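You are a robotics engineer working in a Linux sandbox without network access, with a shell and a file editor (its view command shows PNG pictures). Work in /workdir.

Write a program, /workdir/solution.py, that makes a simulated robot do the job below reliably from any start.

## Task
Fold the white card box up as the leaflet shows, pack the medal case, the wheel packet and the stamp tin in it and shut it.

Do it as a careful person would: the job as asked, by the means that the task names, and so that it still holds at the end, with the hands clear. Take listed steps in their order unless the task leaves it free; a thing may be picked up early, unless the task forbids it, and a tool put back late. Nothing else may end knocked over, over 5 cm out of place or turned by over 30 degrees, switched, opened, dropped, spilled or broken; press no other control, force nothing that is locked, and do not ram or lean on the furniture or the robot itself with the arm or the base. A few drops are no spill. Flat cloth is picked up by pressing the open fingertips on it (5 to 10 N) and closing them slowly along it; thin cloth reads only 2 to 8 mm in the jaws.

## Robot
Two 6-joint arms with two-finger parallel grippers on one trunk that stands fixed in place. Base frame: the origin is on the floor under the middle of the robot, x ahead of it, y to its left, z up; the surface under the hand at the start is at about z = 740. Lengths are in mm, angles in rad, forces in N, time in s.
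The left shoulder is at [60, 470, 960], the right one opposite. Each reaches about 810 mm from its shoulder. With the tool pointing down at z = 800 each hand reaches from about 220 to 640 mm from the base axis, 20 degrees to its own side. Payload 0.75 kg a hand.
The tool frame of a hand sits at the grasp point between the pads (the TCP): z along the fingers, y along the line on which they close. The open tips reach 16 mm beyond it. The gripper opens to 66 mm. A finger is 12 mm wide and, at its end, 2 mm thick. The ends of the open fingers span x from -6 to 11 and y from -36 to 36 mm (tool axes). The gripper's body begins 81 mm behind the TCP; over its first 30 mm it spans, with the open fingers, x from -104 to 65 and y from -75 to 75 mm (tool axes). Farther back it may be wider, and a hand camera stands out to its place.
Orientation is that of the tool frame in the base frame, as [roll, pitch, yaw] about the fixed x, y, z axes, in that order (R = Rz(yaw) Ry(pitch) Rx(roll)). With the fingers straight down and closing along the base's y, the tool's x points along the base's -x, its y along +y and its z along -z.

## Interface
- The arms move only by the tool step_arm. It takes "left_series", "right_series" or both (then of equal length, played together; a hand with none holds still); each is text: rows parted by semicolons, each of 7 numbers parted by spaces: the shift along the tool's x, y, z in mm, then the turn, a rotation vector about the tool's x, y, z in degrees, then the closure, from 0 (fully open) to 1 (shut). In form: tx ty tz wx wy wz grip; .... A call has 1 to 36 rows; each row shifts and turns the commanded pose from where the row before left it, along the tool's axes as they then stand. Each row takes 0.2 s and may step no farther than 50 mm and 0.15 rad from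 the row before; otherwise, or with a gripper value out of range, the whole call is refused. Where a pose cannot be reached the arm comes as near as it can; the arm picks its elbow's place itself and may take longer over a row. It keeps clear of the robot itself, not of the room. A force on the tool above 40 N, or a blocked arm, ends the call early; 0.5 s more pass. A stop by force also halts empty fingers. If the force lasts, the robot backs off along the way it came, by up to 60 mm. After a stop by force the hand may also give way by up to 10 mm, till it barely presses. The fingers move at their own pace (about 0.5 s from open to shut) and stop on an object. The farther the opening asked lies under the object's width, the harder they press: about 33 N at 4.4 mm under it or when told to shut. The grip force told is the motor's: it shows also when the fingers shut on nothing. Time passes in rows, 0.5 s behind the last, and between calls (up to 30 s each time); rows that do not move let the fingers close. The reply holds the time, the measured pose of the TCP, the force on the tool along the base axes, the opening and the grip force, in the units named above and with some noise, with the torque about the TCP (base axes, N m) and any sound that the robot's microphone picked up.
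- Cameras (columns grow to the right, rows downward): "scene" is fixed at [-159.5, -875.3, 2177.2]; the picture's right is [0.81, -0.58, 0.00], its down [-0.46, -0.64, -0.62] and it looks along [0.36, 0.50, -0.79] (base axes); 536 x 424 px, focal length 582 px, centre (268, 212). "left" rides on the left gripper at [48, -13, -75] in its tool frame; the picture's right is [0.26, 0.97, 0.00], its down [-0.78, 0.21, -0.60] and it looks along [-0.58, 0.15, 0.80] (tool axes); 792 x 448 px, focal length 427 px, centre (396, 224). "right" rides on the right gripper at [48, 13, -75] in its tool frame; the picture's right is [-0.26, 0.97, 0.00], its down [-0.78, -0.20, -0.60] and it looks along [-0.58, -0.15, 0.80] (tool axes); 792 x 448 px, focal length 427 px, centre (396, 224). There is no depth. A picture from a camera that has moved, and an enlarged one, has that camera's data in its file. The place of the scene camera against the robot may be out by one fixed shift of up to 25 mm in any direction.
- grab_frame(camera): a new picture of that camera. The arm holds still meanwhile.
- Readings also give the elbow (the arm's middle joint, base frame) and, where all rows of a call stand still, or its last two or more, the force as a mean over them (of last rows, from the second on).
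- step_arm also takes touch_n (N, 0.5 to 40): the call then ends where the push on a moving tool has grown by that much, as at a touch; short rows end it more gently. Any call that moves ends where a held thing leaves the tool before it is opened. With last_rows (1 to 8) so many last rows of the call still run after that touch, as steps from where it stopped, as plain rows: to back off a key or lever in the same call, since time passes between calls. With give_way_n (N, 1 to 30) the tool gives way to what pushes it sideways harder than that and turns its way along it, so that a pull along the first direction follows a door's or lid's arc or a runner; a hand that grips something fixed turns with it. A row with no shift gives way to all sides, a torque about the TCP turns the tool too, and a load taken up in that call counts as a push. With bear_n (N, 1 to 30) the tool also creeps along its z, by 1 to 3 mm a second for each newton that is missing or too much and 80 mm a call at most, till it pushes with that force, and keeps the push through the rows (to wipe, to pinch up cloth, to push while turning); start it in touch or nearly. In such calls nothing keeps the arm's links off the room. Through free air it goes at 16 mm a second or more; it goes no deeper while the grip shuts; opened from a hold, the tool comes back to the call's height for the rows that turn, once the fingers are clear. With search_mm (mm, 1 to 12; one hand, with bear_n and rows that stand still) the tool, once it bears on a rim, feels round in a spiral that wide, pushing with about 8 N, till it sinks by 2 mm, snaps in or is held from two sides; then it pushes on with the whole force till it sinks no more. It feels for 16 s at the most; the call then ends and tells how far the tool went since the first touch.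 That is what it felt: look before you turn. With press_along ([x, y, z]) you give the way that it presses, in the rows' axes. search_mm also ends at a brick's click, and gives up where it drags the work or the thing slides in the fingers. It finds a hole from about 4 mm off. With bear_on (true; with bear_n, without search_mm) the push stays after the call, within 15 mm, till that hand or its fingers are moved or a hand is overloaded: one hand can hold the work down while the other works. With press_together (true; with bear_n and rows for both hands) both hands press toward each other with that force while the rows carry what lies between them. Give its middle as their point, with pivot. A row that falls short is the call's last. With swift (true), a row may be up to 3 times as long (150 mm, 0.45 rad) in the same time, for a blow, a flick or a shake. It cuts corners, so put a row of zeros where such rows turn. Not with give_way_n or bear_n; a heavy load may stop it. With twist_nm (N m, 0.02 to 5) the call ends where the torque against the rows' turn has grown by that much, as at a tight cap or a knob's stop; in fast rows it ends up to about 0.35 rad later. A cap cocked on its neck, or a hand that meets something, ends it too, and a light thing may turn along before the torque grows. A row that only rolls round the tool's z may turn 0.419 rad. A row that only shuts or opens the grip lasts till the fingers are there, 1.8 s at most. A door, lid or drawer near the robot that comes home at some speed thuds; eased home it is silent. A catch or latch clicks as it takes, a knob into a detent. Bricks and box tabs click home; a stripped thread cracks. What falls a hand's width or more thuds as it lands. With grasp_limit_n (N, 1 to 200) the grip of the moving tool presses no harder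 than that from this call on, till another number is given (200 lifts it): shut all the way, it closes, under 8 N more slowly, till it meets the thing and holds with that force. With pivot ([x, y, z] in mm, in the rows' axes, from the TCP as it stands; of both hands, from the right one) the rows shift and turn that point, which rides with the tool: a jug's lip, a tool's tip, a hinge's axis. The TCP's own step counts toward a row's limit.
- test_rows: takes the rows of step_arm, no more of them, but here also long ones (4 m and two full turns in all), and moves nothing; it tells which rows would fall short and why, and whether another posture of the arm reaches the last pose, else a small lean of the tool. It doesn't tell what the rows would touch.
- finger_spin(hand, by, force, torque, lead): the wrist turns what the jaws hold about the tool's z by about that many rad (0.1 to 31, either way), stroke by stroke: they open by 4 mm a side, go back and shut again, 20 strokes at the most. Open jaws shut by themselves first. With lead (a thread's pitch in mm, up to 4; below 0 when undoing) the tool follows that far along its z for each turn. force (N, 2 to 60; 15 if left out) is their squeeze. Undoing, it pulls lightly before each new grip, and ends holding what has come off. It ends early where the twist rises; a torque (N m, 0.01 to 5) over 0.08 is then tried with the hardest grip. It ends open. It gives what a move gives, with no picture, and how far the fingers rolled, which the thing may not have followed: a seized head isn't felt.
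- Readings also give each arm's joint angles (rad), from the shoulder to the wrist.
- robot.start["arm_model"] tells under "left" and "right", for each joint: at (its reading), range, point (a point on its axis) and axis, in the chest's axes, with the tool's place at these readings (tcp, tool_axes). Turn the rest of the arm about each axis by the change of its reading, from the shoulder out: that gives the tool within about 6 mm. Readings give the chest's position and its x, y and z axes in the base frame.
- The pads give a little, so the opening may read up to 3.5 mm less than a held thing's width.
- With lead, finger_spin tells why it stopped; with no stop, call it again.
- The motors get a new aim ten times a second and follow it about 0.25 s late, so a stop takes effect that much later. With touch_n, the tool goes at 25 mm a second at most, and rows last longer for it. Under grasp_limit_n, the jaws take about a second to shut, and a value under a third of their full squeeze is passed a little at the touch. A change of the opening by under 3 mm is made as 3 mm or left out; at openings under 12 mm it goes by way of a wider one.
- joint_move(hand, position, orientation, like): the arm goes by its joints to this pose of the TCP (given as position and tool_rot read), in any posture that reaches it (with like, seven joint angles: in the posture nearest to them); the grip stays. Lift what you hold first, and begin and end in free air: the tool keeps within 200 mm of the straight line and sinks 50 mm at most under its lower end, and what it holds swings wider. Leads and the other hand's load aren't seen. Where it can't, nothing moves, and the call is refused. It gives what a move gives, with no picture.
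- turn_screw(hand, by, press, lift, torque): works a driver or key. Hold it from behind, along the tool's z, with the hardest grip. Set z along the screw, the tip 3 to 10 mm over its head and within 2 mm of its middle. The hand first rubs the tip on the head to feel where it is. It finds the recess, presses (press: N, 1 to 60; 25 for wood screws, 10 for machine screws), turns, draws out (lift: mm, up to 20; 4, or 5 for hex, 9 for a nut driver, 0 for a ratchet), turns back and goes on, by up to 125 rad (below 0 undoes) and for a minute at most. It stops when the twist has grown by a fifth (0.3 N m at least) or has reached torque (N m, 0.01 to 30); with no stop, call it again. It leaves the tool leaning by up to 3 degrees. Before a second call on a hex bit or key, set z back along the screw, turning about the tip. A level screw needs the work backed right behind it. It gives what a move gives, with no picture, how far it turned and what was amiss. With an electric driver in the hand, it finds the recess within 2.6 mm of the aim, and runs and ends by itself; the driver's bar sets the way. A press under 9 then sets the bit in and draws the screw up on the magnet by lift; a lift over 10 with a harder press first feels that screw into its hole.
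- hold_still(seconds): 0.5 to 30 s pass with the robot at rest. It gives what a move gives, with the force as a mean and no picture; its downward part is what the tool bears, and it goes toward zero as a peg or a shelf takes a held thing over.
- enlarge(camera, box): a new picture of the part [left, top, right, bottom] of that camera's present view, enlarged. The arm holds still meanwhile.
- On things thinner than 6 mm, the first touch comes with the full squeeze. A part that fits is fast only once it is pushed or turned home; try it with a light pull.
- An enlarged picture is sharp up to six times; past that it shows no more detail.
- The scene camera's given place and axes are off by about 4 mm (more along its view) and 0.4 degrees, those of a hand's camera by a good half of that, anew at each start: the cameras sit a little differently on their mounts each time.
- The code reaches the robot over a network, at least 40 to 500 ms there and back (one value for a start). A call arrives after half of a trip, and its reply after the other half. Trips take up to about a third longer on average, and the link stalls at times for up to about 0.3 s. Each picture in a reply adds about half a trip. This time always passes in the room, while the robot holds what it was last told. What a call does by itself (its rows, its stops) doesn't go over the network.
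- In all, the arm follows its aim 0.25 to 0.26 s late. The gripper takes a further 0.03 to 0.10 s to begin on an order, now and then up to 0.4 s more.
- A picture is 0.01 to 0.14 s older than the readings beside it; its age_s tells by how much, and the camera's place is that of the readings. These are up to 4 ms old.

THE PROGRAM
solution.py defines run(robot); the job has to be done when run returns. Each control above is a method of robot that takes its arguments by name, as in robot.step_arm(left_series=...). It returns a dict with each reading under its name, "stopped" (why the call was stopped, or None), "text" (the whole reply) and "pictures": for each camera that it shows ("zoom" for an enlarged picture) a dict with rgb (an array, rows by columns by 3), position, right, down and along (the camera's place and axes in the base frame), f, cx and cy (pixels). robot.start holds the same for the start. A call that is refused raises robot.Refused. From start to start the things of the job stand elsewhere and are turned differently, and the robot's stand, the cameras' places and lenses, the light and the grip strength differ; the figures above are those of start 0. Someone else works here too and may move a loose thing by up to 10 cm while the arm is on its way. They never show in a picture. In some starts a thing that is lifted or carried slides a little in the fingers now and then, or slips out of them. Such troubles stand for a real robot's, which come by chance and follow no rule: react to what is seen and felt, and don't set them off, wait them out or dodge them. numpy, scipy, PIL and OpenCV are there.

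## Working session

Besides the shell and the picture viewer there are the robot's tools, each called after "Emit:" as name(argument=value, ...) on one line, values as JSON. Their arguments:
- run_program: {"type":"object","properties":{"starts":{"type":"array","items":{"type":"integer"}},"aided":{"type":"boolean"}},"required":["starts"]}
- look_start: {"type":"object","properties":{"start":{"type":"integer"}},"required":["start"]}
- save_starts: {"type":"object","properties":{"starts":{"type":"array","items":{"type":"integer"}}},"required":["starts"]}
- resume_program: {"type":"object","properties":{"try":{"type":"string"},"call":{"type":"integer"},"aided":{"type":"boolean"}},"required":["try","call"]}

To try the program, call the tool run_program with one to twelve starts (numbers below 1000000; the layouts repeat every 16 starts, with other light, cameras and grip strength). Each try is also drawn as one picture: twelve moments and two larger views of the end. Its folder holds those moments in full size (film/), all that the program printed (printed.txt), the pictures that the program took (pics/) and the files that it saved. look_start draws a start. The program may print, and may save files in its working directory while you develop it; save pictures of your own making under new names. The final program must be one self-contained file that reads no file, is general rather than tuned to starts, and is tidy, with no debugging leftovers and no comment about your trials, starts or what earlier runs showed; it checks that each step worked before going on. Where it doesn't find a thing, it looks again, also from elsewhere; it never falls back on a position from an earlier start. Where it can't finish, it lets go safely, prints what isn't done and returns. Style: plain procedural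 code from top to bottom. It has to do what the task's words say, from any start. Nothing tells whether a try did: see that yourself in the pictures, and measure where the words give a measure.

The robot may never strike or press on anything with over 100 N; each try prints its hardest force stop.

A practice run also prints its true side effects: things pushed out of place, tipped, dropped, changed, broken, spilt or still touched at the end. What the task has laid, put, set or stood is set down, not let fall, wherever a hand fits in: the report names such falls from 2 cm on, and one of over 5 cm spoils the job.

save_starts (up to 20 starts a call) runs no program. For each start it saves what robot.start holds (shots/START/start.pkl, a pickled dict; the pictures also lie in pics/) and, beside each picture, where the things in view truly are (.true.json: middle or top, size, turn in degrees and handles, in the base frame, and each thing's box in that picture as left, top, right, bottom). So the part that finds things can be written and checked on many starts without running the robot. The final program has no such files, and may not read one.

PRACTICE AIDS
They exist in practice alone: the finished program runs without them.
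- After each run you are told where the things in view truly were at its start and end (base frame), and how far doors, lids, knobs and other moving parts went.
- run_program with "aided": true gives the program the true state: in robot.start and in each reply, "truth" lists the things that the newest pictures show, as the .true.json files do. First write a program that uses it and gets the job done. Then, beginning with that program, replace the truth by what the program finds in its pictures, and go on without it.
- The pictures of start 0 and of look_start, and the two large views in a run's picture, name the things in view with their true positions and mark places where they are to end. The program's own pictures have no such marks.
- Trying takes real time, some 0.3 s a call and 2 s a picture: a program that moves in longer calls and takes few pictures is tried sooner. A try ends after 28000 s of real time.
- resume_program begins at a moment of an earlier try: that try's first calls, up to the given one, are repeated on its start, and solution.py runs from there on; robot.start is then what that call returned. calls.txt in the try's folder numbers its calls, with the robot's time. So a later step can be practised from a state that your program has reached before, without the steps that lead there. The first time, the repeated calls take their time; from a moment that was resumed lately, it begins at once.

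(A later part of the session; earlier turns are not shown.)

Emit:
run_program(starts=[48,50,52,53,54,57,59,61,62,72], aided=true)

```text
start 48: the program ran to its end; ended at 2242 s after 690 calls; force stops 0; side effects: none; picture: runs/088_start48/film.png
truly, at the start (base frame, mm): white card box middle [442.0, -85.0, 741.0], turned 19.0 degrees; medal case middle [433.0, -365.0, 750.0], turned 126.0 degrees; white card box inside top [442.0, -83.0, 743.0], turned 19.0 degrees; wheel packet middle [363.0, 377.0, 750.0], turned -149.0 degrees; stamp tin middle [539.0, -335.0, 749.0], turned -153.0 degrees; white card box lid middle [376.0, 111.0, 741.0], turned to 0.0 degrees (shut 90.0, open 0.0); white card box left lid wing middle [280.0, 82.0, 741.0], turned to 0.0 degrees (shut 90.0, open 0.0); white card box left front ear middle [372.0, -222.0, 741.0], turned to -0.0 degrees (shut 90.0, open 0.0); white card box back wall middle [408.0, 16.0, 741.0], turned to -0.0 degrees (shut 90.0, open 0.0); white card box inner wall middle [493.0, -236.0, 741.0], turned to 0.0 degrees (shut 90.0, open 0.0); white card box left back ear middle [304.0, -20.0, 741.0], turned to 0.0 degrees (shut 90.0, open 0.0); white card box wall top middle [485.0, -211.0, 741.0], turned to -0.0 degrees (shut 90.0, open 0.0); white card box front wall middle [476.0, -185.0, 741.0], turned to -0.0 degrees (shut 90.0, open 0.0); white card box lid flap middle [346.0, 202.0, 741.0], turned to 0.0 degrees (shut 90.0, open 0.0); white card box right lid wing middle [471.0, 146.0, 741.0], turned to 0.0 degrees (shut 90.0, open 0.0); white card box left side middle [337.0, -120.0, 741.0], turned to 0.0 degrees (shut 90.0, open 0.0)
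truly, at the end (base frame, mm): white card box middle [407.0, -27.0, 741.0], turned 2.0 degrees; medal case middle [450.0, -46.0, 753.0], turned -178.0 degrees; white card box inside top [407.0, -26.0, 743.0], turned 2.0 degrees; stamp tin middle [385.0, -49.0, 752.0], turned -178.0 degrees; white card box wall top middle [410.0, -106.0, 790.0], turned to 81.4 degrees (shut 90.0, open 0.0); white card box left front ear middle [353.0, -108.0, 766.0], turned to 89.6 degrees (shut 90.0, open 0.0); white card box front wall middle [411.0, -109.0, 766.0], turned to 89.5 degrees (shut 90.0, open 0.0); white card box inner wall middle [410.0, -102.0, 767.0], turned to 97.7 degrees (shut 90.0, open 0.0); white card box lid flap middle [410.0, -97.0, 763.0], turned to 84.7 degrees (shut 90.0, open 0.0); white card box right front ear middle [468.0, -103.0, 766.0], turned to 89.6 degrees (shut 90.0, open 0.0)
truly, parts that move: white card box lid turns from 90 (shut) to 0 (open) degrees: 0 at the start, 0 to 94.9 on the way, 94.9 at the end; white card box left lid wing turns from 90 (shut) to 0 (open) degrees: 0 at the start, 0 to 151.9 on the way, 90.3 at the end; white card box left front ear turns from 90 (shut) to 0 (open) degrees: -0 at the start, -1.3 to 157.5 on the way, 89.6 at the end; white card box back wall turns from 90 (shut) to 0 (open) degrees: -0 at the start, -4 to 90.8 on the way, 87.5 at the end; white card box inner wall turns from 90 (shut) to 0 (open) degrees: 0 at the start, -1.8 to 110.9 on the way, 97.7 at the end; white card box left back ear turns from 90 (shut) to 0 (open) degrees: 0 at the start, -4.2 to 162 on the way, 89.5 at the end; white card box wall top turns from 90 (shut) to 0 (open) degrees: -0 at the start, -2.2 to 111.9 on the way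, 81.4 at the end; white card box front wall turns from 90 (shut) to 0 (open) degrees: -0 at the start, -5.1 to 91.4 on the way, 89.5 at the end

start 50: the program ran to its end; ended at 2208 s after 662 calls; force stops 0; side effects: none; picture: runs/088_start50/film.png
truly, at the start (base frame, mm): white card box middle [414.0, -88.0, 741.0], turned -7.0 degrees; medal case middle [407.0, -317.0, 750.0], turned -31.0 degrees; white card box inside top [414.0, -86.0, 743.0], turned -7.0 degrees; wheel packet middle [445.0, 371.0, 750.0], turned 53.0 degrees; stamp tin middle [566.0, -305.0, 749.0], turned -22.0 degrees; white card box left back ear middle [318.0, 31.0, 741.0], turned to 0.0 degrees (shut 90.0, open 0.0); white card box left lid wing middle [342.0, 133.0, 741.0], turned to 0.0 degrees (shut 90.0, open 0.0); white card box back wall middle [428.0, 17.0, 741.0], turned to -0.0 degrees (shut 90.0, open 0.0); white card box lid middle [441.0, 117.0, 741.0], turned to 0.0 degrees (shut 90.0, open 0.0); white card box left side middle [304.0, -73.0, 741.0], turned to 0.0 degrees (shut 90.0, open 0.0); white card box lid flap middle [453.0, 212.0, 741.0], turned to 0.0 degrees (shut 90.0, open 0.0); white card box right back ear middle [537.0, 2.0, 741.0], turned to 0.0 degrees (shut 90.0, open 0.0); white card box right lid wing middle [541.0, 107.0, 741.0], turned to 0.0 degrees (shut 90.0, open 0.0); white card box inner wall middle [393.0, -247.0, 741.0], turned to 0.0 degrees (shut 90.0, open 0.0); white card box wall top middle [397.0, -220.0, 741.0], turned to -0.0 degrees (shut 90.0, open 0.0); white card box front wall middle [401.0, -193.0, 741.0], turned to -0.0 degrees (shut 90.0, open 0.0)
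truly, at the end (base frame, mm): white card box middle [409.0, -24.0, 741.0], turned 0.0 degrees; medal case middle [449.0, -43.0, 753.0], turned 0.0 degrees; white card box inside top [409.0, -22.0, 743.0], turned 0.0 degrees; wheel packet middle [382.0, 14.0, 753.0], turned 2.0 degrees; stamp tin middle [376.0, -47.0, 752.0], turned 1.0 degrees; white card box wall top middle [410.0, -102.0, 790.0], turned to 82.0 degrees (shut 90.0, open 0.0); white card box left front ear middle [352.0, -102.0, 766.0], turned to 89.6 degrees (shut 90.0, open 0.0); white card box front wall middle [410.0, -105.0, 766.0], turned to 89.5 degrees (shut 90.0, open 0.0); white card box inner wall middle [410.0, -98.0, 767.0], turned to 97.1 degrees (shut 90.0, open 0.0); white card box lid flap middle [410.0, -94.0, 763.0], turned to 84.7 degrees (shut 90.0, open 0.0); white card box right front ear middle [467.0, -102.0, 766.0], turned to 89.6 degrees (shut 90.0, open 0.0)
truly, parts that move: white card box left back ear turns from 90 (shut) to 0 (open) degrees: 0 at the start, -5.4 to 159.8 on the way, 89.4 at the end; white card box left lid wing turns from 90 (shut) to 0 (open) degrees: 0 at the start, 0 to 154.6 on the way, 92 at the end; white card box back wall turns from 90 (shut) to 0 (open) degrees: -0 at the start, -4.1 to 90.6 on the way, 87.5 at the end; white card box lid turns from 90 (shut) to 0 (open) degrees: 0 at the start, 0 to 94.9 on the way, 94.9 at the end; white card box left side turns from 90 (shut) to 0 (open) degrees: 0 at the start, 0 to 92 on the way, 89.6 at the end; white card box lid flap turns from 90 (shut) to 0 (open) degrees: 0 at the start, -0.3 to 113.2 on the way, 84.7 at the end; white card box right back ear turns from 90 (shut) to 0 (open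) degrees: 0 at the start, -5.1 to 155.4 on the way, 89.4 at the end; white card box right lid wing turns from 90 (shut) to 0 (open) degrees: 0 at the start, 0 to 150 on the way, 89.3 at the end

start 52: the program ran to its end; ended at 2178 s after 652 calls; force stops 0; side effects: none; picture: runs/088_start52/film.png
truly, at the start (base frame, mm): white card box middle [408.0, 31.0, 741.0], turned 29.0 degrees; medal case middle [399.0, -229.0, 750.0], turned -80.0 degrees; white card box inside top [407.0, 32.0, 743.0], turned 29.0 degrees; wheel packet middle [389.0, 464.0, 750.0], turned -15.0 degrees; stamp tin middle [528.0, -261.0, 749.0], turned 75.0 degrees; white card box back wall middle [357.0, 123.0, 741.0], turned to -0.0 degrees (shut 90.0, open 0.0); white card box lid middle [308.0, 211.0, 741.0], turned to -0.0 degrees (shut 90.0, open 0.0); white card box right back ear middle [454.0, 176.0, 741.0], turned to 0.0 degrees (shut 90.0, open 0.0); white card box right lid wing middle [395.0, 262.0, 741.0], turned to 0.0 degrees (shut 90.0, open 0.0); white card box left lid wing middle [219.0, 165.0, 741.0], turned to 0.0 degrees (shut 90.0, open 0.0); white card box left back ear middle [260.0, 69.0, 741.0], turned to 0.0 degrees (shut 90.0, open 0.0); white card box lid flap middle [262.0, 295.0, 741.0], turned to 0.0 degrees (shut 90.0, open 0.0); white card box right side middle [505.0, 84.0, 741.0], turned to 0.0 degrees (shut 90.0, open 0.0); white card box left front ear middle [363.0, -117.0, 741.0], turned to -0.0 degrees (shut 90.0, open 0.0); white card box left side middle [311.0, -23.0, 741.0], turned to 0.0 degrees (shut 90.0, open 0.0); white card box front wall middle [459.0, -62.0, 741.0], turned to -0.0 degrees (shut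 90.0, open 0.0)
truly, at the end (base frame, mm): white card box middle [405.0, -12.0, 741.0], turned 1.0 degrees; medal case middle [448.0, -29.0, 753.0], turned -91.0 degrees; white card box inside top [405.0, -10.0, 743.0], turned 1.0 degrees; white card box wall top middle [407.0, -90.0, 790.0], turned to 81.5 degrees (shut 90.0, open 0.0); white card box left front ear middle [349.0, -91.0, 766.0], turned to 89.6 degrees (shut 90.0, open 0.0); white card box front wall middle [407.0, -94.0, 766.0], turned to 89.5 degrees (shut 90.0, open 0.0); white card box inner wall middle [407.0, -87.0, 767.0], turned to 97.6 degrees (shut 90.0, open 0.0); white card box lid flap middle [407.0, -82.0, 763.0], turned to 84.8 degrees (shut 90.0, open 0.0); white card box right front ear middle [464.0, -89.0, 766.0], turned to 89.6 degrees (shut 90.0, open 0.0)
truly, parts that move: white card box back wall turns from 90 (shut) to 0 (open) degrees: -0 at the start, -4.8 to 90.7 on the way, 87.5 at the end; white card box lid turns from 90 (shut) to 0 (open) degrees: -0 at the start, -0 to 94.9 on the way, 94.9 at the end; white card box right back ear turns from 90 (shut) to 0 (open) degrees: 0 at the start, -4.1 to 154.2 on the way, 89.7 at the end; white card box right lid wing turns from 90 (shut) to 0 (open) degrees: 0 at the start, 0 to 146.1 on the way, 87.8 at the end; white card box left lid wing turns from 90 (shut) to 0 (open) degrees: 0 at the start, 0 to 156.7 on the way, 93 at the end; white card box left back ear turns from 90 (shut) to 0 (open) degrees: 0 at the start, -4 to 158.7 on the way, 89.7 at the end; white card box lid flap turns from 90 (shut) to 0 (open) degrees: 0 at the start, 0 to 116.4 on the way, 84.8 at the end; white card box right side turns from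 90 (shut) to 0 (open) degrees: 0 at the start, 0 to 137.3 on the way, 89.7 at the end

start 53: the program ran to its end; ended at 2342 s after 680 calls; force stops 0; side effects: none; picture: runs/088_start53/film.png
truly, at the start (base frame, mm): white card box middle [413.0, 124.0, 741.0], turned 34.0 degrees; medal case middle [284.0, -183.0, 750.0], turned -1.0 degrees; white card box inside top [412.0, 125.0, 743.0], turned 34.0 degrees; wheel packet middle [446.0, 453.0, 750.0], turned 131.0 degrees; stamp tin middle [378.0, -250.0, 749.0], turned -82.0 degrees; white card box back wall middle [354.0, 211.0, 741.0], turned to -0.0 degrees (shut 90.0, open 0.0); white card box right back ear middle [446.0, 273.0, 741.0], turned to 0.0 degrees (shut 90.0, open 0.0); white card box right side middle [505.0, 185.0, 741.0], turned to 0.0 degrees (shut 90.0, open 0.0); white card box lid middle [298.0, 295.0, 741.0], turned to 0.0 degrees (shut 90.0, open 0.0); white card box right lid wing middle [380.0, 353.0, 741.0], turned to 0.0 degrees (shut 90.0, open 0.0); white card box left back ear middle [263.0, 149.0, 741.0], turned to 0.0 degrees (shut 90.0, open 0.0); white card box left side middle [322.0, 62.0, 741.0], turned to 0.0 degrees (shut 90.0, open 0.0); white card box left lid wing middle [213.0, 241.0, 741.0], turned to 0.0 degrees (shut 90.0, open 0.0); white card box front wall middle [473.0, 36.0, 741.0], turned to -0.0 degrees (shut 90.0, open 0.0); white card box right front ear middle [565.0, 96.0, 741.0], turned to -0.0 degrees (shut 90.0, open 0.0); white card box left front ear middle [382.0, -27.0, 741.0], turned to -0.0 degrees (shut 90.0, open 0.0)
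truly, at the end (base frame, mm): white card box middle [407.0, -18.0, 741.0], turned 0.0 degrees; medal case middle [447.0, -38.0, 753.0], turned -89.0 degrees; white card box inside top [407.0, -17.0, 743.0], turned 0.0 degrees; wheel packet middle [379.0, 18.0, 753.0], turned 0.0 degrees; white card box wall top middle [407.0, -97.0, 790.0], turned to 88.1 degrees (shut 90.0, open 0.0); white card box left front ear middle [349.0, -97.0, 766.0], turned to 89.6 degrees (shut 90.0, open 0.0); white card box front wall middle [407.0, -100.0, 766.0], turned to 89.4 degrees (shut 90.0, open 0.0); white card box inner wall middle [407.0, -93.0, 766.0], turned to 91.1 degrees (shut 90.0, open 0.0); white card box lid flap middle [407.0, -88.0, 763.0], turned to 84.7 degrees (shut 90.0, open 0.0)
truly, parts that move: white card box back wall turns from 90 (shut) to 0 (open) degrees: -0 at the start, -6.7 to 90.6 on the way, 87.5 at the end; white card box right back ear turns from 90 (shut) to 0 (open) degrees: 0 at the start, -5.6 to 155.7 on the way, 89.4 at the end; white card box right side turns from 90 (shut) to 0 (open) degrees: 0 at the start, 0 to 138.3 on the way, 89.6 at the end; white card box lid turns from 90 (shut) to 0 (open) degrees: 0 at the start, 0 to 94.9 on the way, 94.9 at the end; white card box right lid wing turns from 90 (shut) to 0 (open) degrees: 0 at the start, 0 to 148.6 on the way, 88.4 at the end; white card box left back ear turns from 90 (shut) to 0 (open) degrees: 0 at the start, -4.8 to 160.7 on the way, 89.4 at the end; white card box left side turns from 90 (shut) to 0 (open) degrees: 0 at the start, 0 to 92 on the way, 89.6 at the end; white card box left lid wing turns from 90 (shut) to 0 (open) degrees: 0 at the start, 0 to 153.1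 on the way, 90.9 at the end

start 54: the program ran to its end; ended at 2244 s after 610 calls; force stops 0; side effects: none; picture: runs/088_start54/film.png
truly, at the start (base frame, mm): white card box middle [419.0, -78.0, 741.0], turned -4.0 degrees; medal case middle [338.0, -354.0, 750.0], turned -72.0 degrees; white card box inside top [420.0, -76.0, 743.0], turned -4.0 degrees; wheel packet middle [406.0, 296.0, 750.0], turned -54.0 degrees; stamp tin middle [500.0, -464.0, 749.0], turned -7.0 degrees; white card box inner wall middle [409.0, -238.0, 741.0], turned to 0.0 degrees (shut 90.0, open 0.0); white card box left back ear middle [317.0, 34.0, 741.0], turned to 0.0 degrees (shut 90.0, open 0.0); white card box back wall middle [427.0, 27.0, 741.0], turned to -0.0 degrees (shut 90.0, open 0.0); white card box left side middle [309.0, -71.0, 741.0], turned to 0.0 degrees (shut 90.0, open 0.0); white card box wall top middle [410.0, -211.0, 741.0], turned to -0.0 degrees (shut 90.0, open 0.0); white card box left lid wing middle [334.0, 138.0, 741.0], turned to 0.0 degrees (shut 90.0, open 0.0); white card box lid middle [434.0, 128.0, 741.0], turned to -0.0 degrees (shut 90.0, open 0.0); white card box front wall middle [412.0, -184.0, 741.0], turned to -0.0 degrees (shut 90.0, open 0.0); white card box right front ear middle [522.0, -193.0, 741.0], turned to -0.0 degrees (shut 90.0, open 0.0); white card box left front ear middle [302.0, -178.0, 741.0], turned to -0.0 degrees (shut 90.0, open 0.0); white card box right back ear middle [537.0, 19.0, 741.0], turned to 0.0 degrees (shut 90.0, open 0.0)
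truly, at the end (base frame, mm): white card box middle [420.0, -12.0, 741.0], turned -24.0 degrees; medal case middle [450.0, -49.0, 753.0], turned -23.0 degrees; white card box inside top [421.0, -11.0, 743.0], turned -24.0 degrees; wheel packet middle [411.0, 29.0, 753.0], turned -24.0 degrees; white card box wall top middle [388.0, -84.0, 790.0], turned to 83.0 degrees (shut 90.0, open 0.0); white card box right front ear middle [441.0, -107.0, 766.0], turned to 89.6 degrees (shut 90.0, open 0.0); white card box front wall middle [387.0, -87.0, 766.0], turned to 89.4 degrees (shut 90.0, open 0.0); white card box left back ear middle [397.0, 84.0, 766.0], turned to 89.4 degrees (shut 90.0, open 0.0); white card box inner wall middle [390.0, -81.0, 767.0], turned to 96.1 degrees (shut 90.0, open 0.0)
truly, parts that move: white card box inner wall turns from 90 (shut) to 0 (open) degrees: 0 at the start, -1.6 to 109.5 on the way, 96.1 at the end; white card box left back ear turns from 90 (shut) to 0 (open) degrees: 0 at the start, -5.3 to 162.4 on the way, 89.4 at the end; white card box back wall turns from 90 (shut) to 0 (open) degrees: -0 at the start, -4.6 to 90.6 on the way, 87.5 at the end; white card box left side turns from 90 (shut) to 0 (open) degrees: 0 at the start, 0 to 92 on the way, 89.6 at the end; white card box wall top turns from 90 (shut) to 0 (open) degrees: -0 at the start, -2 to 120.2 on the way, 83 at the end; white card box left lid wing turns from 90 (shut) to 0 (open) degrees: 0 at the start, 0 to 150.1 on the way, 89.6 at the end; white card box lid turns from 90 (shut) to 0 (open) degrees: -0 at the start, -0 to 94.9 on the way, 94.9 at the end; white card box front wall turns from 90 (shut) to 0 (open) degrees: -0 at the start, -4.6 to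 91.8 on the way, 89.4 at the end

start 57: the program ran to its end; ended at 2338 s after 633 calls; force stops 0; side effects: none; picture: runs/088_start57/film.png
truly, at the start (base frame, mm): white card box middle [392.0, 58.0, 741.0], turned -157.0 degrees; medal case middle [289.0, -206.0, 750.0], turned -75.0 degrees; white card box inside top [393.0, 57.0, 743.0], turned -157.0 degrees; wheel packet middle [321.0, 336.0, 750.0], turned 149.0 degrees; stamp tin middle [478.0, -373.0, 749.0], turned -79.0 degrees; white card box front wall middle [351.0, 156.0, 741.0], turned to -0.0 degrees (shut 90.0, open 0.0); white card box wall top middle [340.0, 181.0, 741.0], turned to -0.0 degrees (shut 90.0, open 0.0); white card box inner wall middle [329.0, 206.0, 741.0], turned to 0.0 degrees (shut 90.0, open 0.0); white card box right front ear middle [248.0, 114.0, 741.0], turned to -0.0 degrees (shut 90.0, open 0.0); white card box right side middle [290.0, 15.0, 741.0], turned to 0.0 degrees (shut 90.0, open 0.0); white card box left front ear middle [451.0, 201.0, 741.0], turned to -0.0 degrees (shut 90.0, open 0.0); white card box right lid wing middle [382.0, -174.0, 741.0], turned to 0.0 degrees (shut 90.0, open 0.0); white card box left side middle [494.0, 102.0, 741.0], turned to 0.0 degrees (shut 90.0, open 0.0); white card box right back ear middle [332.0, -82.0, 741.0], turned to 0.0 degrees (shut 90.0, open 0.0); white card box back wall middle [434.0, -39.0, 741.0], turned to -0.0 degrees (shut 90.0, open 0.0); white card box lid middle [473.0, -131.0, 741.0], turned to 0.0 degrees (shut 90.0, open 0.0)
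truly, at the end (base frame, mm): white card box middle [382.0, -49.0, 741.0], turned -168.0 degrees; medal case middle [427.0, -64.0, 753.0], turned -80.0 degrees; white card box inside top [382.0, -50.0, 743.0], turned -168.0 degrees; wheel packet middle [354.0, -22.0, 753.0], turned 12.0 degrees; white card box right back ear middle [340.0, -138.0, 766.0], turned to 89.7 degrees (shut 90.0, open 0.0); white card box back wall middle [399.0, -129.0, 766.0], turned to 87.6 degrees (shut 90.0, open 0.0); white card box left back ear middle [456.0, -113.0, 766.0], turned to 89.7 degrees (shut 90.0, open 0.0); white card box right lid wing middle [303.0, -71.0, 768.0], turned to 92.9 degrees (shut 90.0, open 0.0)
truly, parts that move: white card box front wall turns from 90 (shut) to 0 (open) degrees: -0 at the start, -5.7 to 91.8 on the way, 89.5 at the end; white card box wall top turns from 90 (shut) to 0 (open) degrees: -0 at the start, -2.4 to 119.1 on the way, 81.6 at the end; white card box inner wall turns from 90 (shut) to 0 (open) degrees: 0 at the start, -2 to 113.5 on the way, 97.4 at the end; white card box right front ear turns from 90 (shut) to 0 (open) degrees: -0 at the start, -2.1 to 160.7 on the way, 89.6 at the end; white card box right side turns from 90 (shut) to 0 (open) degrees: 0 at the start, 0 to 138.3 on the way, 89.7 at the end; white card box left front ear turns from 90 (shut) to 0 (open) degrees: -0 at the start, -1.7 to 155.6 on the way, 89.6 at the end; white card box right lid wing turns from 90 (shut) to 0 (open) degrees: 0 at the start, 0 to 155.9 on the way, 92.9 at the end; white card box left side turns from 90 (shut) to 0 (open) degrees: 0 at the start, 0 to 92 on the way, 89.7 at the end

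start 59: the program ran to its end; ended at 2165 s after 639 calls; force stops 0; side effects: none; picture: runs/088_start59/film.png
truly, at the start (base frame, mm): white card box middle [351.0, -140.0, 741.0], turned -17.0 degrees; medal case middle [337.0, -452.0, 750.0], turned 166.0 degrees; white card box inside top [352.0, -138.0, 743.0], turned -17.0 degrees; wheel packet middle [502.0, 256.0, 750.0], turned 18.0 degrees; stamp tin middle [608.0, -363.0, 749.0], turned -2.0 degrees; white card box left back ear middle [276.0, -7.0, 741.0], turned to 0.0 degrees (shut 90.0, open 0.0); white card box back wall middle [382.0, -38.0, 741.0], turned to -0.0 degrees (shut 90.0, open 0.0); white card box left lid wing middle [316.0, 90.0, 741.0], turned to 0.0 degrees (shut 90.0, open 0.0); white card box left side middle [245.0, -108.0, 741.0], turned to 0.0 degrees (shut 90.0, open 0.0); white card box lid middle [411.0, 58.0, 741.0], turned to 0.0 degrees (shut 90.0, open 0.0); white card box right back ear middle [487.0, -71.0, 741.0], turned to 0.0 degrees (shut 90.0, open 0.0); white card box lid flap middle [439.0, 150.0, 741.0], turned to 0.0 degrees (shut 90.0, open 0.0); white card box inner wall middle [305.0, -293.0, 741.0], turned to 0.0 degrees (shut 90.0, open 0.0); white card box left front ear middle [214.0, -210.0, 741.0], turned to -0.0 degrees (shut 90.0, open 0.0); white card box right lid wing middle [508.0, 32.0, 741.0], turned to 0.0 degrees (shut 90.0, open 0.0); white card box wall top middle [313.0, -267.0, 741.0], turned to -0.0 degrees (shut 90.0, open 0.0)
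truly, at the end (base frame, mm): white card box middle [361.0, 43.0, 741.0], turned -10.0 degrees; medal case middle [397.0, 14.0, 753.0], turned 169.0 degrees; white card box inside top [362.0, 45.0, 743.0], turned -10.0 degrees; white card box left back ear middle [317.0, 131.0, 766.0], turned to 89.7 degrees (shut 90.0, open 0.0); white card box back wall middle [376.0, 124.0, 766.0], turned to 87.5 degrees (shut 90.0, open 0.0); white card box right back ear middle [434.0, 109.0, 766.0], turned to 89.7 degrees (shut 90.0, open 0.0)
truly, parts that move: white card box left back ear turns from 90 (shut) to 0 (open) degrees: 0 at the start, -5 to 155.8 on the way, 89.7 at the end; white card box back wall turns from 90 (shut) to 0 (open) degrees: -0 at the start, -4.6 to 90.6 on the way, 87.5 at the end; white card box left lid wing turns from 90 (shut) to 0 (open) degrees: 0 at the start, 0 to 152.4 on the way, 90.5 at the end; white card box left side turns from 90 (shut) to 0 (open) degrees: 0 at the start, 0 to 92 on the way, 89.7 at the end; white card box lid turns from 90 (shut) to 0 (open) degrees: 0 at the start, 0 to 94.9 on the way, 94.9 at the end; white card box right back ear turns from 90 (shut) to 0 (open) degrees: 0 at the start, -5 to 157.6 on the way, 89.7 at the end; white card box lid flap turns from 90 (shut) to 0 (open) degrees: 0 at the start, -0.2 to 111.7 on the way, 84.7 at the end; white card box inner wall turns from 90 (shut) to 0 (open) degrees: 0 at the start, -1.7 to 111 on the way, 97.8 at the end

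start 61: the program ran to its end; ended at 2112 s after 585 calls; force stops 0; side effects: none; picture: runs/088_start61/film.png
truly, at the start (base frame, mm): white card box middle [376.0, -172.0, 741.0], turned 5.0 degrees; medal case middle [518.0, -361.0, 750.0], turned 62.0 degrees; white card box inside top [376.0, -170.0, 743.0], turned 5.0 degrees; wheel packet middle [274.0, 363.0, 750.0], turned -178.0 degrees; stamp tin middle [433.0, -456.0, 749.0], turned 171.0 degrees; white card box inner wall middle [390.0, -331.0, 741.0], turned to 0.0 degrees (shut 90.0, open 0.0); white card box wall top middle [388.0, -304.0, 741.0], turned to -0.0 degrees (shut 90.0, open 0.0); white card box right front ear middle [496.0, -269.0, 741.0], turned to -0.0 degrees (shut 90.0, open 0.0); white card box front wall middle [385.0, -277.0, 741.0], turned to -0.0 degrees (shut 90.0, open 0.0); white card box lid middle [358.0, 34.0, 741.0], turned to 0.0 degrees (shut 90.0, open 0.0); white card box back wall middle [367.0, -66.0, 741.0], turned to -0.0 degrees (shut 90.0, open 0.0); white card box left lid wing middle [257.0, 28.0, 741.0], turned to 0.0 degrees (shut 90.0, open 0.0); white card box left front ear middle [276.0, -288.0, 741.0], turned to -0.0 degrees (shut 90.0, open 0.0); white card box lid flap middle [349.0, 129.0, 741.0], turned to 0.0 degrees (shut 90.0, open 0.0); white card box right lid wing middle [458.0, 46.0, 741.0], turned to 0.0 degrees (shut 90.0, open 0.0); white card box right side middle [486.0, -162.0, 741.0], turned to 0.0 degrees (shut 90.0, open 0.0)
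truly, at the end (base frame, mm): white card box middle [356.0, 46.0, 741.0], turned -11.0 degrees; medal case middle [395.0, 23.0, 753.0], turned 168.0 degrees; white card box inside top [357.0, 48.0, 743.0], turned -11.0 degrees; white card box left back ear middle [313.0, 135.0, 766.0], turned to 89.5 degrees (shut 90.0, open 0.0); white card box back wall middle [373.0, 127.0, 766.0], turned to 87.5 degrees (shut 90.0, open 0.0); white card box right back ear middle [430.0, 111.0, 766.0], turned to 89.5 degrees (shut 90.0, open 0.0)
truly, parts that move: white card box inner wall turns from 90 (shut) to 0 (open) degrees: 0 at the start, -1.9 to 110.6 on the way, 98.1 at the end; white card box wall top turns from 90 (shut) to 0 (open) degrees: -0 at the start, -2.4 to 113.9 on the way, 81 at the end; white card box right front ear turns from 90 (shut) to 0 (open) degrees: -0 at the start, -1.5 to 159.4 on the way, 89.6 at the end; white card box front wall turns from 90 (shut) to 0 (open) degrees: -0 at the start, -5.6 to 91.9 on the way, 89.5 at the end; white card box lid turns from 90 (shut) to 0 (open) degrees: 0 at the start, 0 to 94.9 on the way, 94.9 at the end; white card box back wall turns from 90 (shut) to 0 (open) degrees: -0 at the start, -2.6 to 90.7 on the way, 87.5 at the end; white card box left lid wing turns from 90 (shut) to 0 (open) degrees: 0 at the start, 0 to 157.6 on the way, 93.6 at the end; white card box left front ear turns from 90 (shut) to 0 (open) degrees: -0 at the start, -0.3 to 154.9 on the way, 89.6 at the end

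start 62: the program ran to its end; ended at 2278 s after 587 calls; force stops 0; side effects: none; picture: runs/088_start62/film.png
truly, at the start (base frame, mm): white card box middle [439.0, -120.0, 741.0], turned 22.0 degrees; medal case middle [420.0, -405.0, 750.0], turned 86.0 degrees; white card box inside top [438.0, -118.0, 743.0], turned 22.0 degrees; wheel packet middle [534.0, 377.0, 750.0], turned -125.0 degrees; stamp tin middle [279.0, -345.0, 749.0], turned -63.0 degrees; white card box lid middle [361.0, 71.0, 741.0], turned to 0.0 degrees (shut 90.0, open 0.0); white card box back wall middle [399.0, -22.0, 741.0], turned to -0.0 degrees (shut 90.0, open 0.0); white card box left lid wing middle [267.0, 36.0, 741.0], turned to 0.0 degrees (shut 90.0, open 0.0); white card box left back ear middle [297.0, -64.0, 741.0], turned to 0.0 degrees (shut 90.0, open 0.0); white card box right lid wing middle [453.0, 112.0, 741.0], turned to 0.0 degrees (shut 90.0, open 0.0); white card box lid flap middle [325.0, 160.0, 741.0], turned to 0.0 degrees (shut 90.0, open 0.0); white card box right back ear middle [502.0, 19.0, 741.0], turned to 0.0 degrees (shut 90.0, open 0.0); white card box left side middle [337.0, -162.0, 741.0], turned to 0.0 degrees (shut 90.0, open 0.0); white card box left front ear middle [377.0, -261.0, 741.0], turned to -0.0 degrees (shut 90.0, open 0.0); white card box right side middle [542.0, -78.0, 741.0], turned to 0.0 degrees (shut 90.0, open 0.0); white card box inner wall middle [499.0, -268.0, 741.0], turned to 0.0 degrees (shut 90.0, open 0.0)
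truly, at the end (base frame, mm): white card box middle [426.0, -24.0, 741.0], turned -25.0 degrees; medal case middle [454.0, -61.0, 753.0], turned 66.0 degrees; white card box inside top [427.0, -23.0, 743.0], turned -25.0 degrees; white card box wall top middle [393.0, -96.0, 790.0], turned to 80.9 degrees (shut 90.0, open 0.0); white card box right front ear middle [446.0, -120.0, 766.0], turned to 89.6 degrees (shut 90.0, open 0.0); white card box front wall middle [392.0, -99.0, 766.0], turned to 89.5 degrees (shut 90.0, open 0.0); white card box inner wall middle [395.0, -92.0, 767.0], turned to 98.1 degrees (shut 90.0, open 0.0); white card box lid flap middle [397.0, -88.0, 763.0], turned to 84.8 degrees (shut 90.0, open 0.0)
truly, parts that move: white card box lid turns from 90 (shut) to 0 (open) degrees: 0 at the start, 0 to 94.9 on the way, 94.9 at the end; white card box back wall turns from 90 (shut) to 0 (open) degrees: -0 at the start, -3.6 to 90.6 on the way, 87.6 at the end; white card box left lid wing turns from 90 (shut) to 0 (open) degrees: 0 at the start, 0 to 156.1 on the way, 93 at the end; white card box left back ear turns from 90 (shut) to 0 (open) degrees: 0 at the start, -3.5 to 158.5 on the way, 89.7 at the end; white card box right lid wing turns from 90 (shut) to 0 (open) degrees: 0 at the start, 0 to 155.9 on the way, 92.9 at the end; white card box lid flap turns from 90 (shut) to 0 (open) degrees: 0 at the start, 0 to 116.2 on the way, 84.8 at the end; white card box right back ear turns from 90 (shut) to 0 (open) degrees: 0 at the start, -3.9 to 157.9 on the way, 89.7 at the end; white card box left side turns from 90 (shut) to 0 (open) degrees: 0 at the start, 0 to 92 on the way, 89.7 at the end

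start 72: the program ran to its end; ended at 2205 s after 624 calls; force stops 0; side effects: none; picture: runs/088_start72/film.png
truly, at the start (base frame, mm): white card box middle [486.0, 73.0, 741.0], turned -24.0 degrees; medal case middle [356.0, -184.0, 750.0], turned 7.0 degrees; white card box inside top [487.0, 75.0, 743.0], turned -24.0 degrees; wheel packet middle [602.0, 519.0, 750.0], turned -13.0 degrees; stamp tin middle [310.0, -88.0, 749.0], turned 178.0 degrees; white card box inner wall middle [422.0, -73.0, 741.0], turned to 0.0 degrees (shut 90.0, open 0.0); white card box left front ear middle [342.0, 19.0, 741.0], turned to -0.0 degrees (shut 90.0, open 0.0); white card box wall top middle [433.0, -49.0, 741.0], turned to -0.0 degrees (shut 90.0, open 0.0); white card box front wall middle [444.0, -24.0, 741.0], turned to -0.0 degrees (shut 90.0, open 0.0); white card box left back ear middle [427.0, 214.0, 741.0], turned to 0.0 degrees (shut 90.0, open 0.0); white card box left side middle [385.0, 118.0, 741.0], turned to 0.0 degrees (shut 90.0, open 0.0); white card box right front ear middle [544.0, -69.0, 741.0], turned to -0.0 degrees (shut 90.0, open 0.0); white card box left lid wing middle [478.0, 305.0, 741.0], turned to 0.0 degrees (shut 90.0, open 0.0); white card box back wall middle [529.0, 170.0, 741.0], turned to -0.0 degrees (shut 90.0, open 0.0); white card box right side middle [588.0, 29.0, 741.0], turned to 0.0 degrees (shut 90.0, open 0.0); white card box lid middle [569.0, 262.0, 741.0], turned to 0.0 degrees (shut 90.0, open 0.0)
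truly, at the end (base frame, mm): white card box middle [407.0, -19.0, 741.0], turned 3.0 degrees; medal case middle [454.0, -36.0, 753.0], turned 92.0 degrees; white card box inside top [407.0, -18.0, 743.0], turned 3.0 degrees; wheel packet middle [384.0, 18.0, 753.0], turned 3.0 degrees; stamp tin middle [379.0, -49.0, 752.0], turned -176.0 degrees; white card box wall top middle [410.0, -98.0, 790.0], turned to 82.1 degrees (shut 90.0, open 0.0); white card box left front ear middle [353.0, -100.0, 766.0], turned to 89.6 degrees (shut 90.0, open 0.0); white card box front wall middle [411.0, -101.0, 766.0], turned to 89.5 degrees (shut 90.0, open 0.0); white card box inner wall middle [410.0, -94.0, 767.0], turned to 97.0 degrees (shut 90.0, open 0.0); white card box lid flap middle [410.0, -90.0, 763.0], turned to 84.7 degrees (shut 90.0, open 0.0); white card box right front ear middle [468.0, -95.0, 766.0], turned to 89.6 degrees (shut 90.0, open 0.0)
truly, parts that move: white card box inner wall turns from 90 (shut) to 0 (open) degrees: 0 at the start, -2.6 to 109.7 on the way, 97 at the end; white card box left front ear turns from 90 (shut) to 0 (open) degrees: -0 at the start, -1.9 to 156 on the way, 89.6 at the end; white card box wall top turns from 90 (shut) to 0 (open) degrees: -0 at the start, -3.1 to 114.2 on the way, 82.1 at the end; white card box front wall turns from 90 (shut) to 0 (open) degrees: -0 at the start, -7 to 91.7 on the way, 89.5 at the end; white card box left back ear turns from 90 (shut) to 0 (open) degrees: 0 at the start, -4.8 to 160.3 on the way, 89.5 at the end; white card box left side turns from 90 (shut) to 0 (open) degrees: 0 at the start, 0 to 92 on the way, 89.7 at the end; white card box right front ear turns from 90 (shut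) to 0 (open) degrees: -0 at the start, -2.5 to 159.6 on the way, 89.6 at the end; white card box left lid wing turns from 90 (shut) to 0 (open) degrees: 0 at the start, 0 to 151 on the way, 89.9 at the end
```

```bash
cd /workdir; rm -rf src_088; cp -r src src_088
cd tool; for s in 48 50 52 53 54 57 59 61 62 72; do echo "== $s $(grep -h calibrated ../runs/088_start$s/brief.txt | tr '\n' ' ')"; W=1200 ./br.sh 088 $s | sed -E 's/^(#[0-9]+) [a-z_ ]+ t=[0-9]+/\1/; s/!t=[0-9]+ heard: click[, click]*//g; s/ !stop t=[0-9]+ row [0-9]+ \([a-z]+ hand\): the held thing left the tool//g' | grep -E "Trying|Stopped|!stop|!t|\[c[^]]*\].*\[c|^#25|^#2[234].*off" | cut -c1-330; done
```

```text
== 48 calibrated with 16 views 
#1Trying to put the stamp tin aside: row 5 (right hand): the held thing left the tool > x=442 y=-83 yaw=19 (stamp tin off [ 4. 2. -2.]) (medal case off [-2. 1. 3.]) (medal case off [-1. 1. 6.])
#10 [c8] > s+=79 [c6] > 
#23Trying to pack the stamp tin: row 26 (right hand): the held thing left the tool > x=409 (stamp tin off [4. 1. 1.])
#25 > b=88 l=95 w+=66 w-=60 fl=69 y=-27 TRUE be-:90 fl:85 w-:90end t=2242 real 3407
== 50 calibrated with 16 views 
#10 [c8] > s+=75 [c10] > s-=77 y=-22
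#23 (stamp tin off [-4. 1. -1.])
#24 (medal case off [ 1. 4. -1.]) > be-=89
#25 > b=88 l=95 w+=66 w-=66 fl=69 y=-24 TRUE fl:85 w-:92end t=2208 real 3394
== 52 calibrated with 16 views 
#23 (stamp tin off [-3. 1. -1.])
#24 (medal case off [-3. 0. 3.]) > 
#25 > b=90 l=93 w+=67 w-=61 fl=72 TRUE fl:85 be-:90 w+:88end t=2178 real 3386
== 53 calibrated with 16 views 
#10 [c7] > [c6] > s+=74
#12 [c9] > s+=78 [c7] > s+=82 y=-20
#24 (medal case off [-4. 3. -1.]) (medal case off [-3. 1. 1.]) > be-=91
#25 > b=88 l=94 w+=67 w-=61 fl=69 y=-16 TRUE fl:85 be+:89 w-:91end t=2342 real 3551
== 54 calibrated with 16 views 
#18 [c3] > l=6 w+=81 [c4] > w+=91
#23 (stamp tin off [-5. 2. 0.])
#24 (medal case off [ 1. 4. -1.]) > be-=92
#25 > b=88 l=95 w+=69 w-=60 fl=70 x=422 y=-15 TRUE fl:85 w-:90end t=2244 real 3416
== 57 calibrated with 16 views 
#19 [c3] > w+=90 w-=80 [c3] > w-=93
#22 (wheel packet off [-4. -2. 1.])
#24 (medal case off [2. 0. 4.]) > be+=94
#25 > b=88 l=95 w+=66 w-=67 fl=67 x=375 y=-48 TRUE fl:85 be+:90 be-:90 w-:95end t=2338 real 3498
== 59 calibrated with 16 views 
#22 (wheel packet off [-5. 0. 1.])
#24 (medal case off [-4. -2. -1.]) (medal case off [11. -2. -0.]) (medal case off [-1. 0. 4.]) > l=12 w-=92 fl=52
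#25 > b=87 l=95 w+=67 w-=62 fl=90 x=360 y=48 TRUE fl:85 be+:90 w-:90end t=2164 real 3253
== 61 calibrated with 16 views 
#10 [c8] > s+=72 > x=412 y=-85 [c6 from 13] > s+=76 s-=76
#22 (wheel packet off [-3. 3. -0.]) (wheel packet off [ 3. 0. -0.])
#25 > b=88 l=94 w+=66 w-=62 fl=72 y=49 TRUE fl:85 be-:90 be+:90end t=2112 real 3282
== 62 calibrated with 16 views 
#10 [c8] > w-=0 [c7] > s+=80 x=408
#18 [c3] > l=5 w+=86 [c3] > w+=92
#23 (stamp tin off [-3. 1. 0.])
#24 (medal case off [-3. 0. -2.]) > be-=89
#25 > b=88 l=94 w+=70 w-=60 fl=70 x=425 y=-24 TRUE fl:85 be+:90 w-:93end t=2277 real 3421
== 72 calibrated with 16 views 
#18 [c3] > l=5 w+=85 [c3] > w+=91
#22 (wheel packet off [-3. -0. 2.])
#25 > b=88 l=94 w-=62 fl=69 y=-24 TRUE fl:85 w-:90end t=2204 real 3431
```

View /workdir/runs/088_start57/film.png

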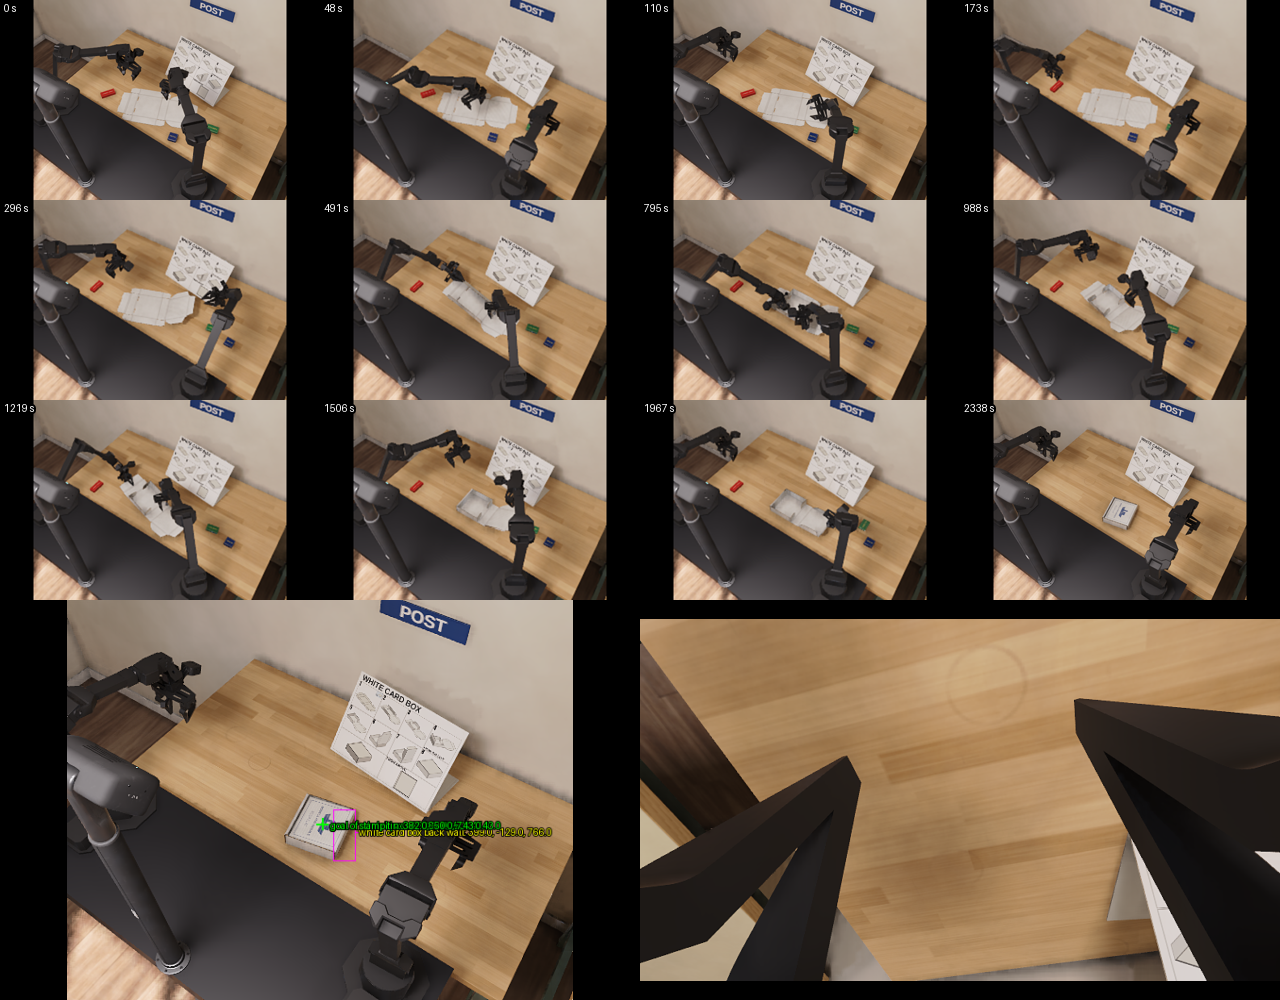

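```bash
cd /workdir; grep -B5 -A3 "^Trying to p" runs/088_start48/log.txt | cut -c1-150; cat src/a_base.py; sed -n '60,200p' src/b_model.py
```

```text
    141 r[16 -267 42] e[0 -2 0] 65.9 |
    144 r[13 -268 6] e[-1 0 0] 65.9 |
    145 r[13 -268 6] e[0 0 0] 45.4 |
   !stop t=149 stopped in row 5 (right hand): the held thing left the tool; the commanded pose is now the measured one
    149 r[14 -268 32] e[0 0 0] 13.3 |
Trying to put the stamp tin aside: stopped in row 5 (right hand): the held thing left the tool; the commanded pose is now the measured one.
    151 r[14 -268 32] e[1 0 0] 34.9 |
    153 r[14 -268 67] e[4 0 10] 34.9 |
    155 r[14 -267 117] e[1 1 10] 34.9 |
--
    2016 r[142 -430 6] e[0 0 -1] 65.9 |
    2018 r[142 -430 6] e[-1 0 -3] 45.4 |
    2022 r[142 -430 32] e[0 0 -1] 45.4 |
   !stop t=2028 stopped in row 26 (right hand): the held thing left the tool; the commanded pose is now the measured one
    2028 r[53 -214 24] e[0 0 0] 6.8 |
Trying to pack the stamp tin: stopped in row 26 (right hand): the held thing left the tool; the commanded pose is now the measured one.
    2029 r[53 -214 24] e[-1 0 0] 29.2 |
    2031 r[53 -214 59] e[4 3 9] 29.2 |
    2034 r[53 -214 109] e[3 2 10] 29.2 |
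import re

import cv2
import numpy as np
from scipy.optimize import least_squares
from scipy.spatial.distance import cdist
from scipy.spatial.transform import Rotation

# ---------------------------------------------------------------- geometry and kinematics

HANDS = ('left', 'right')
SIDE = {'left': 1, 'right': -1}
TABLE = 740.0
TIP = 16.0                                  # the finger tips reach this far beyond the TCP
UPPER, FORE, WRIST = np.hypot(60, 300), 300.0, 200.0
LIMITS = np.array([[-3.0, 3.0], [-1.75, 1.18], [0.3, 3.05], [-2.95, 2.95], [-1.75, 2.1], [-2.9, 2.9]])
X, Y, UP = np.eye(3)
GOODS = {'wheel packet': np.array([95.0, 40, 20]), 'stamp tin': np.array([75.0, 46, 18]),
         'medal case': np.array([54.0, 54, 20])}

state = {}                                  # everything that is known about the robot and the room


class Trouble(Exception):
    """Something that went wrong in a step, which may be tried again."""


class Failure(Exception):
    """A step that could not be done."""


def vec(*values):
    return np.array(values, float)


def unit(v):
    return np.asarray(v, float) / np.linalg.norm(v)


def rot_x(a):
    c, s = np.cos(a), np.sin(a)
    return np.array([[1, 0, 0], [0, c, -s], [0, s, c]])


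def rot_y(a):
    c, s = np.cos(a), np.sin(a)
    return np.array([[c, 0, s], [0, 1, 0], [-s, 0, c]])


def rot_z(a):
    c, s = np.cos(a), np.sin(a)
    return np.array([[c, -s, 0], [s, c, 0], [0, 0, 1]])


def rot(v):
    return cv2.Rodrigues(np.asarray(v, float))[0]


def rot_vector(R):
    return Rotation.from_matrix(R).as_rotvec()


def wrap(a):
    return (a + np.pi) % (2 * np.pi) - np.pi


def axes(z, y):
    """Tool axes with the fingers along z, closing as nearly along y as they can."""
    z = unit(z)
    y = unit(y - z * np.dot(y, z))
    return np.column_stack([np.cross(y, z), y, z])


def shoulder(hand):
    return vec(60, 470 * SIDE[hand], 960)


def forward(hand, q):
    """TCP and tool axes for six joint angles."""
    s = SIDE[hand]
    R = rot_z(-s * q[0]) @ rot_y(q[1])
    p = shoulder(hand) + R @ vec(60, 0, 300)
    R = R @ rot_y(q[2] - np.pi / 2)
    p = p + FORE * R[:, 0]
    R = R @ rot_x(-s * q[3]) @ rot_y(q[4]) @ rot_x(-s * q[5])
    return p + WRIST * R[:, 0], R @ rot_y(np.pi / 2)


def inverse(hand, p, R, like=None, strict=True):
    """Joint angles for a pose of the TCP, or None where it is out of reach."""
    s = SIDE[hand]
    w = p - WRIST * R[:, 2] - shoulder(hand)
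    d = np.linalg.norm(w)
    if strict and not 150 < d < UPPER + FORE:
        return None
    turn, lean = np.arctan2(w[1], w[0]), np.arctan2(np.hypot(w[0], w[1]), w[2])
    upper = lean - np.arccos(np.clip((UPPER ** 2 + d * d - FORE ** 2) / (2 * UPPER * d), -1, 1))
    fore = lean + np.arccos(np.clip((FORE ** 2 + d * d - UPPER ** 2) / (2 * FORE * d), -1, 1))
    upper -= np.arctan2(60, 300)
    M = (rot_z(turn) @ rot_y(fore - np.pi / 2)).T @ R @ rot_y(-np.pi / 2)
    both = [vec(-s * turn, upper, fore - upper, -s * np.arctan2(k * M[1, 0], -k * M[2, 0]),
                k * np.arccos(np.clip(M[0, 0], -1, 1)), -s * np.arctan2(k * M[0, 1], k * M[0, 2])) for k in (1, -1)]
    q = both[0] if like is None else min(both, key=lambda q: np.abs(q - like)[3:5].sum())
    return q if not strict or np.all((q > LIMITS[:, 0]) & (q < LIMITS[:, 1])) else None
def within(outline, points):
    x, y = points[..., 0], points[..., 1]
    result = np.zeros(x.shape, bool)
    for (x0, y0), (x1, y1) in zip(outline, outline[1:] + outline[:1]):
        if y0 != y1:
            result ^= ((y0 > y) != (y1 > y)) & (x < (x1 - x0) * (y - y0) / (y1 - y0) + x0)
    return result


def panel_at(points):
    """The number of the panel at each point of the flat blank; -1 where there is none."""
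    return np.max([np.where(within(panel[3], points), k, -1) for k, panel in enumerate(PANELS.values())], axis=0)


def edge_samples():
    """Points along all panel edges: panel, place, outward normal, crease (0 where cut), whether beside a slit."""
    rows = []
    for index, name in enumerate(NAMES):
        for outline in [PANELS[name][3]] + ([SLOT, mirrored(SLOT)] if name == 'base' else []):
            for a, b in zip(np.array(outline), np.array(outline[1:] + outline[:1])):
                length = np.linalg.norm(b - a)
                d, count = (b - a) / length, int((length - 2) / 4)
                rows += [[index, *(a + d * (1 + (k + 0.5) / count * (length - 2))), 0, d[1], -d[0], 0]
                         for k in range(count)]
    rows = np.array(rows)
    place, normal = rows[:, 1:4], rows[:, 4:]
    panel, beside = rows[:, 0].astype(int), panel_at(place + normal)
    cut = (beside < 0) | within(SLOT, np.c_[np.abs((place + normal)[:, 0]), (place + normal)[:, 1]])
    return panel, place, normal, np.where(cut, 0, np.maximum(panel, beside)), panel_at(place + 6 * normal) >= 0


EDGE_PANEL, EDGE_PLACE, EDGE_NORMAL, EDGE_CREASE, EDGE_SLIT = edge_samples()
EDGE_CUT = EDGE_CREASE == 0
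PANEL_MAP = panel_at(np.moveaxis(np.mgrid[-330:330, -330:330], 0, -1) + 0.5)


def box_frame(box):
    """Rotation and origin of the box frame for a box at (x, y, yaw)."""
    return rot_z(box[2]), vec(box[0], box[1], TABLE)
```

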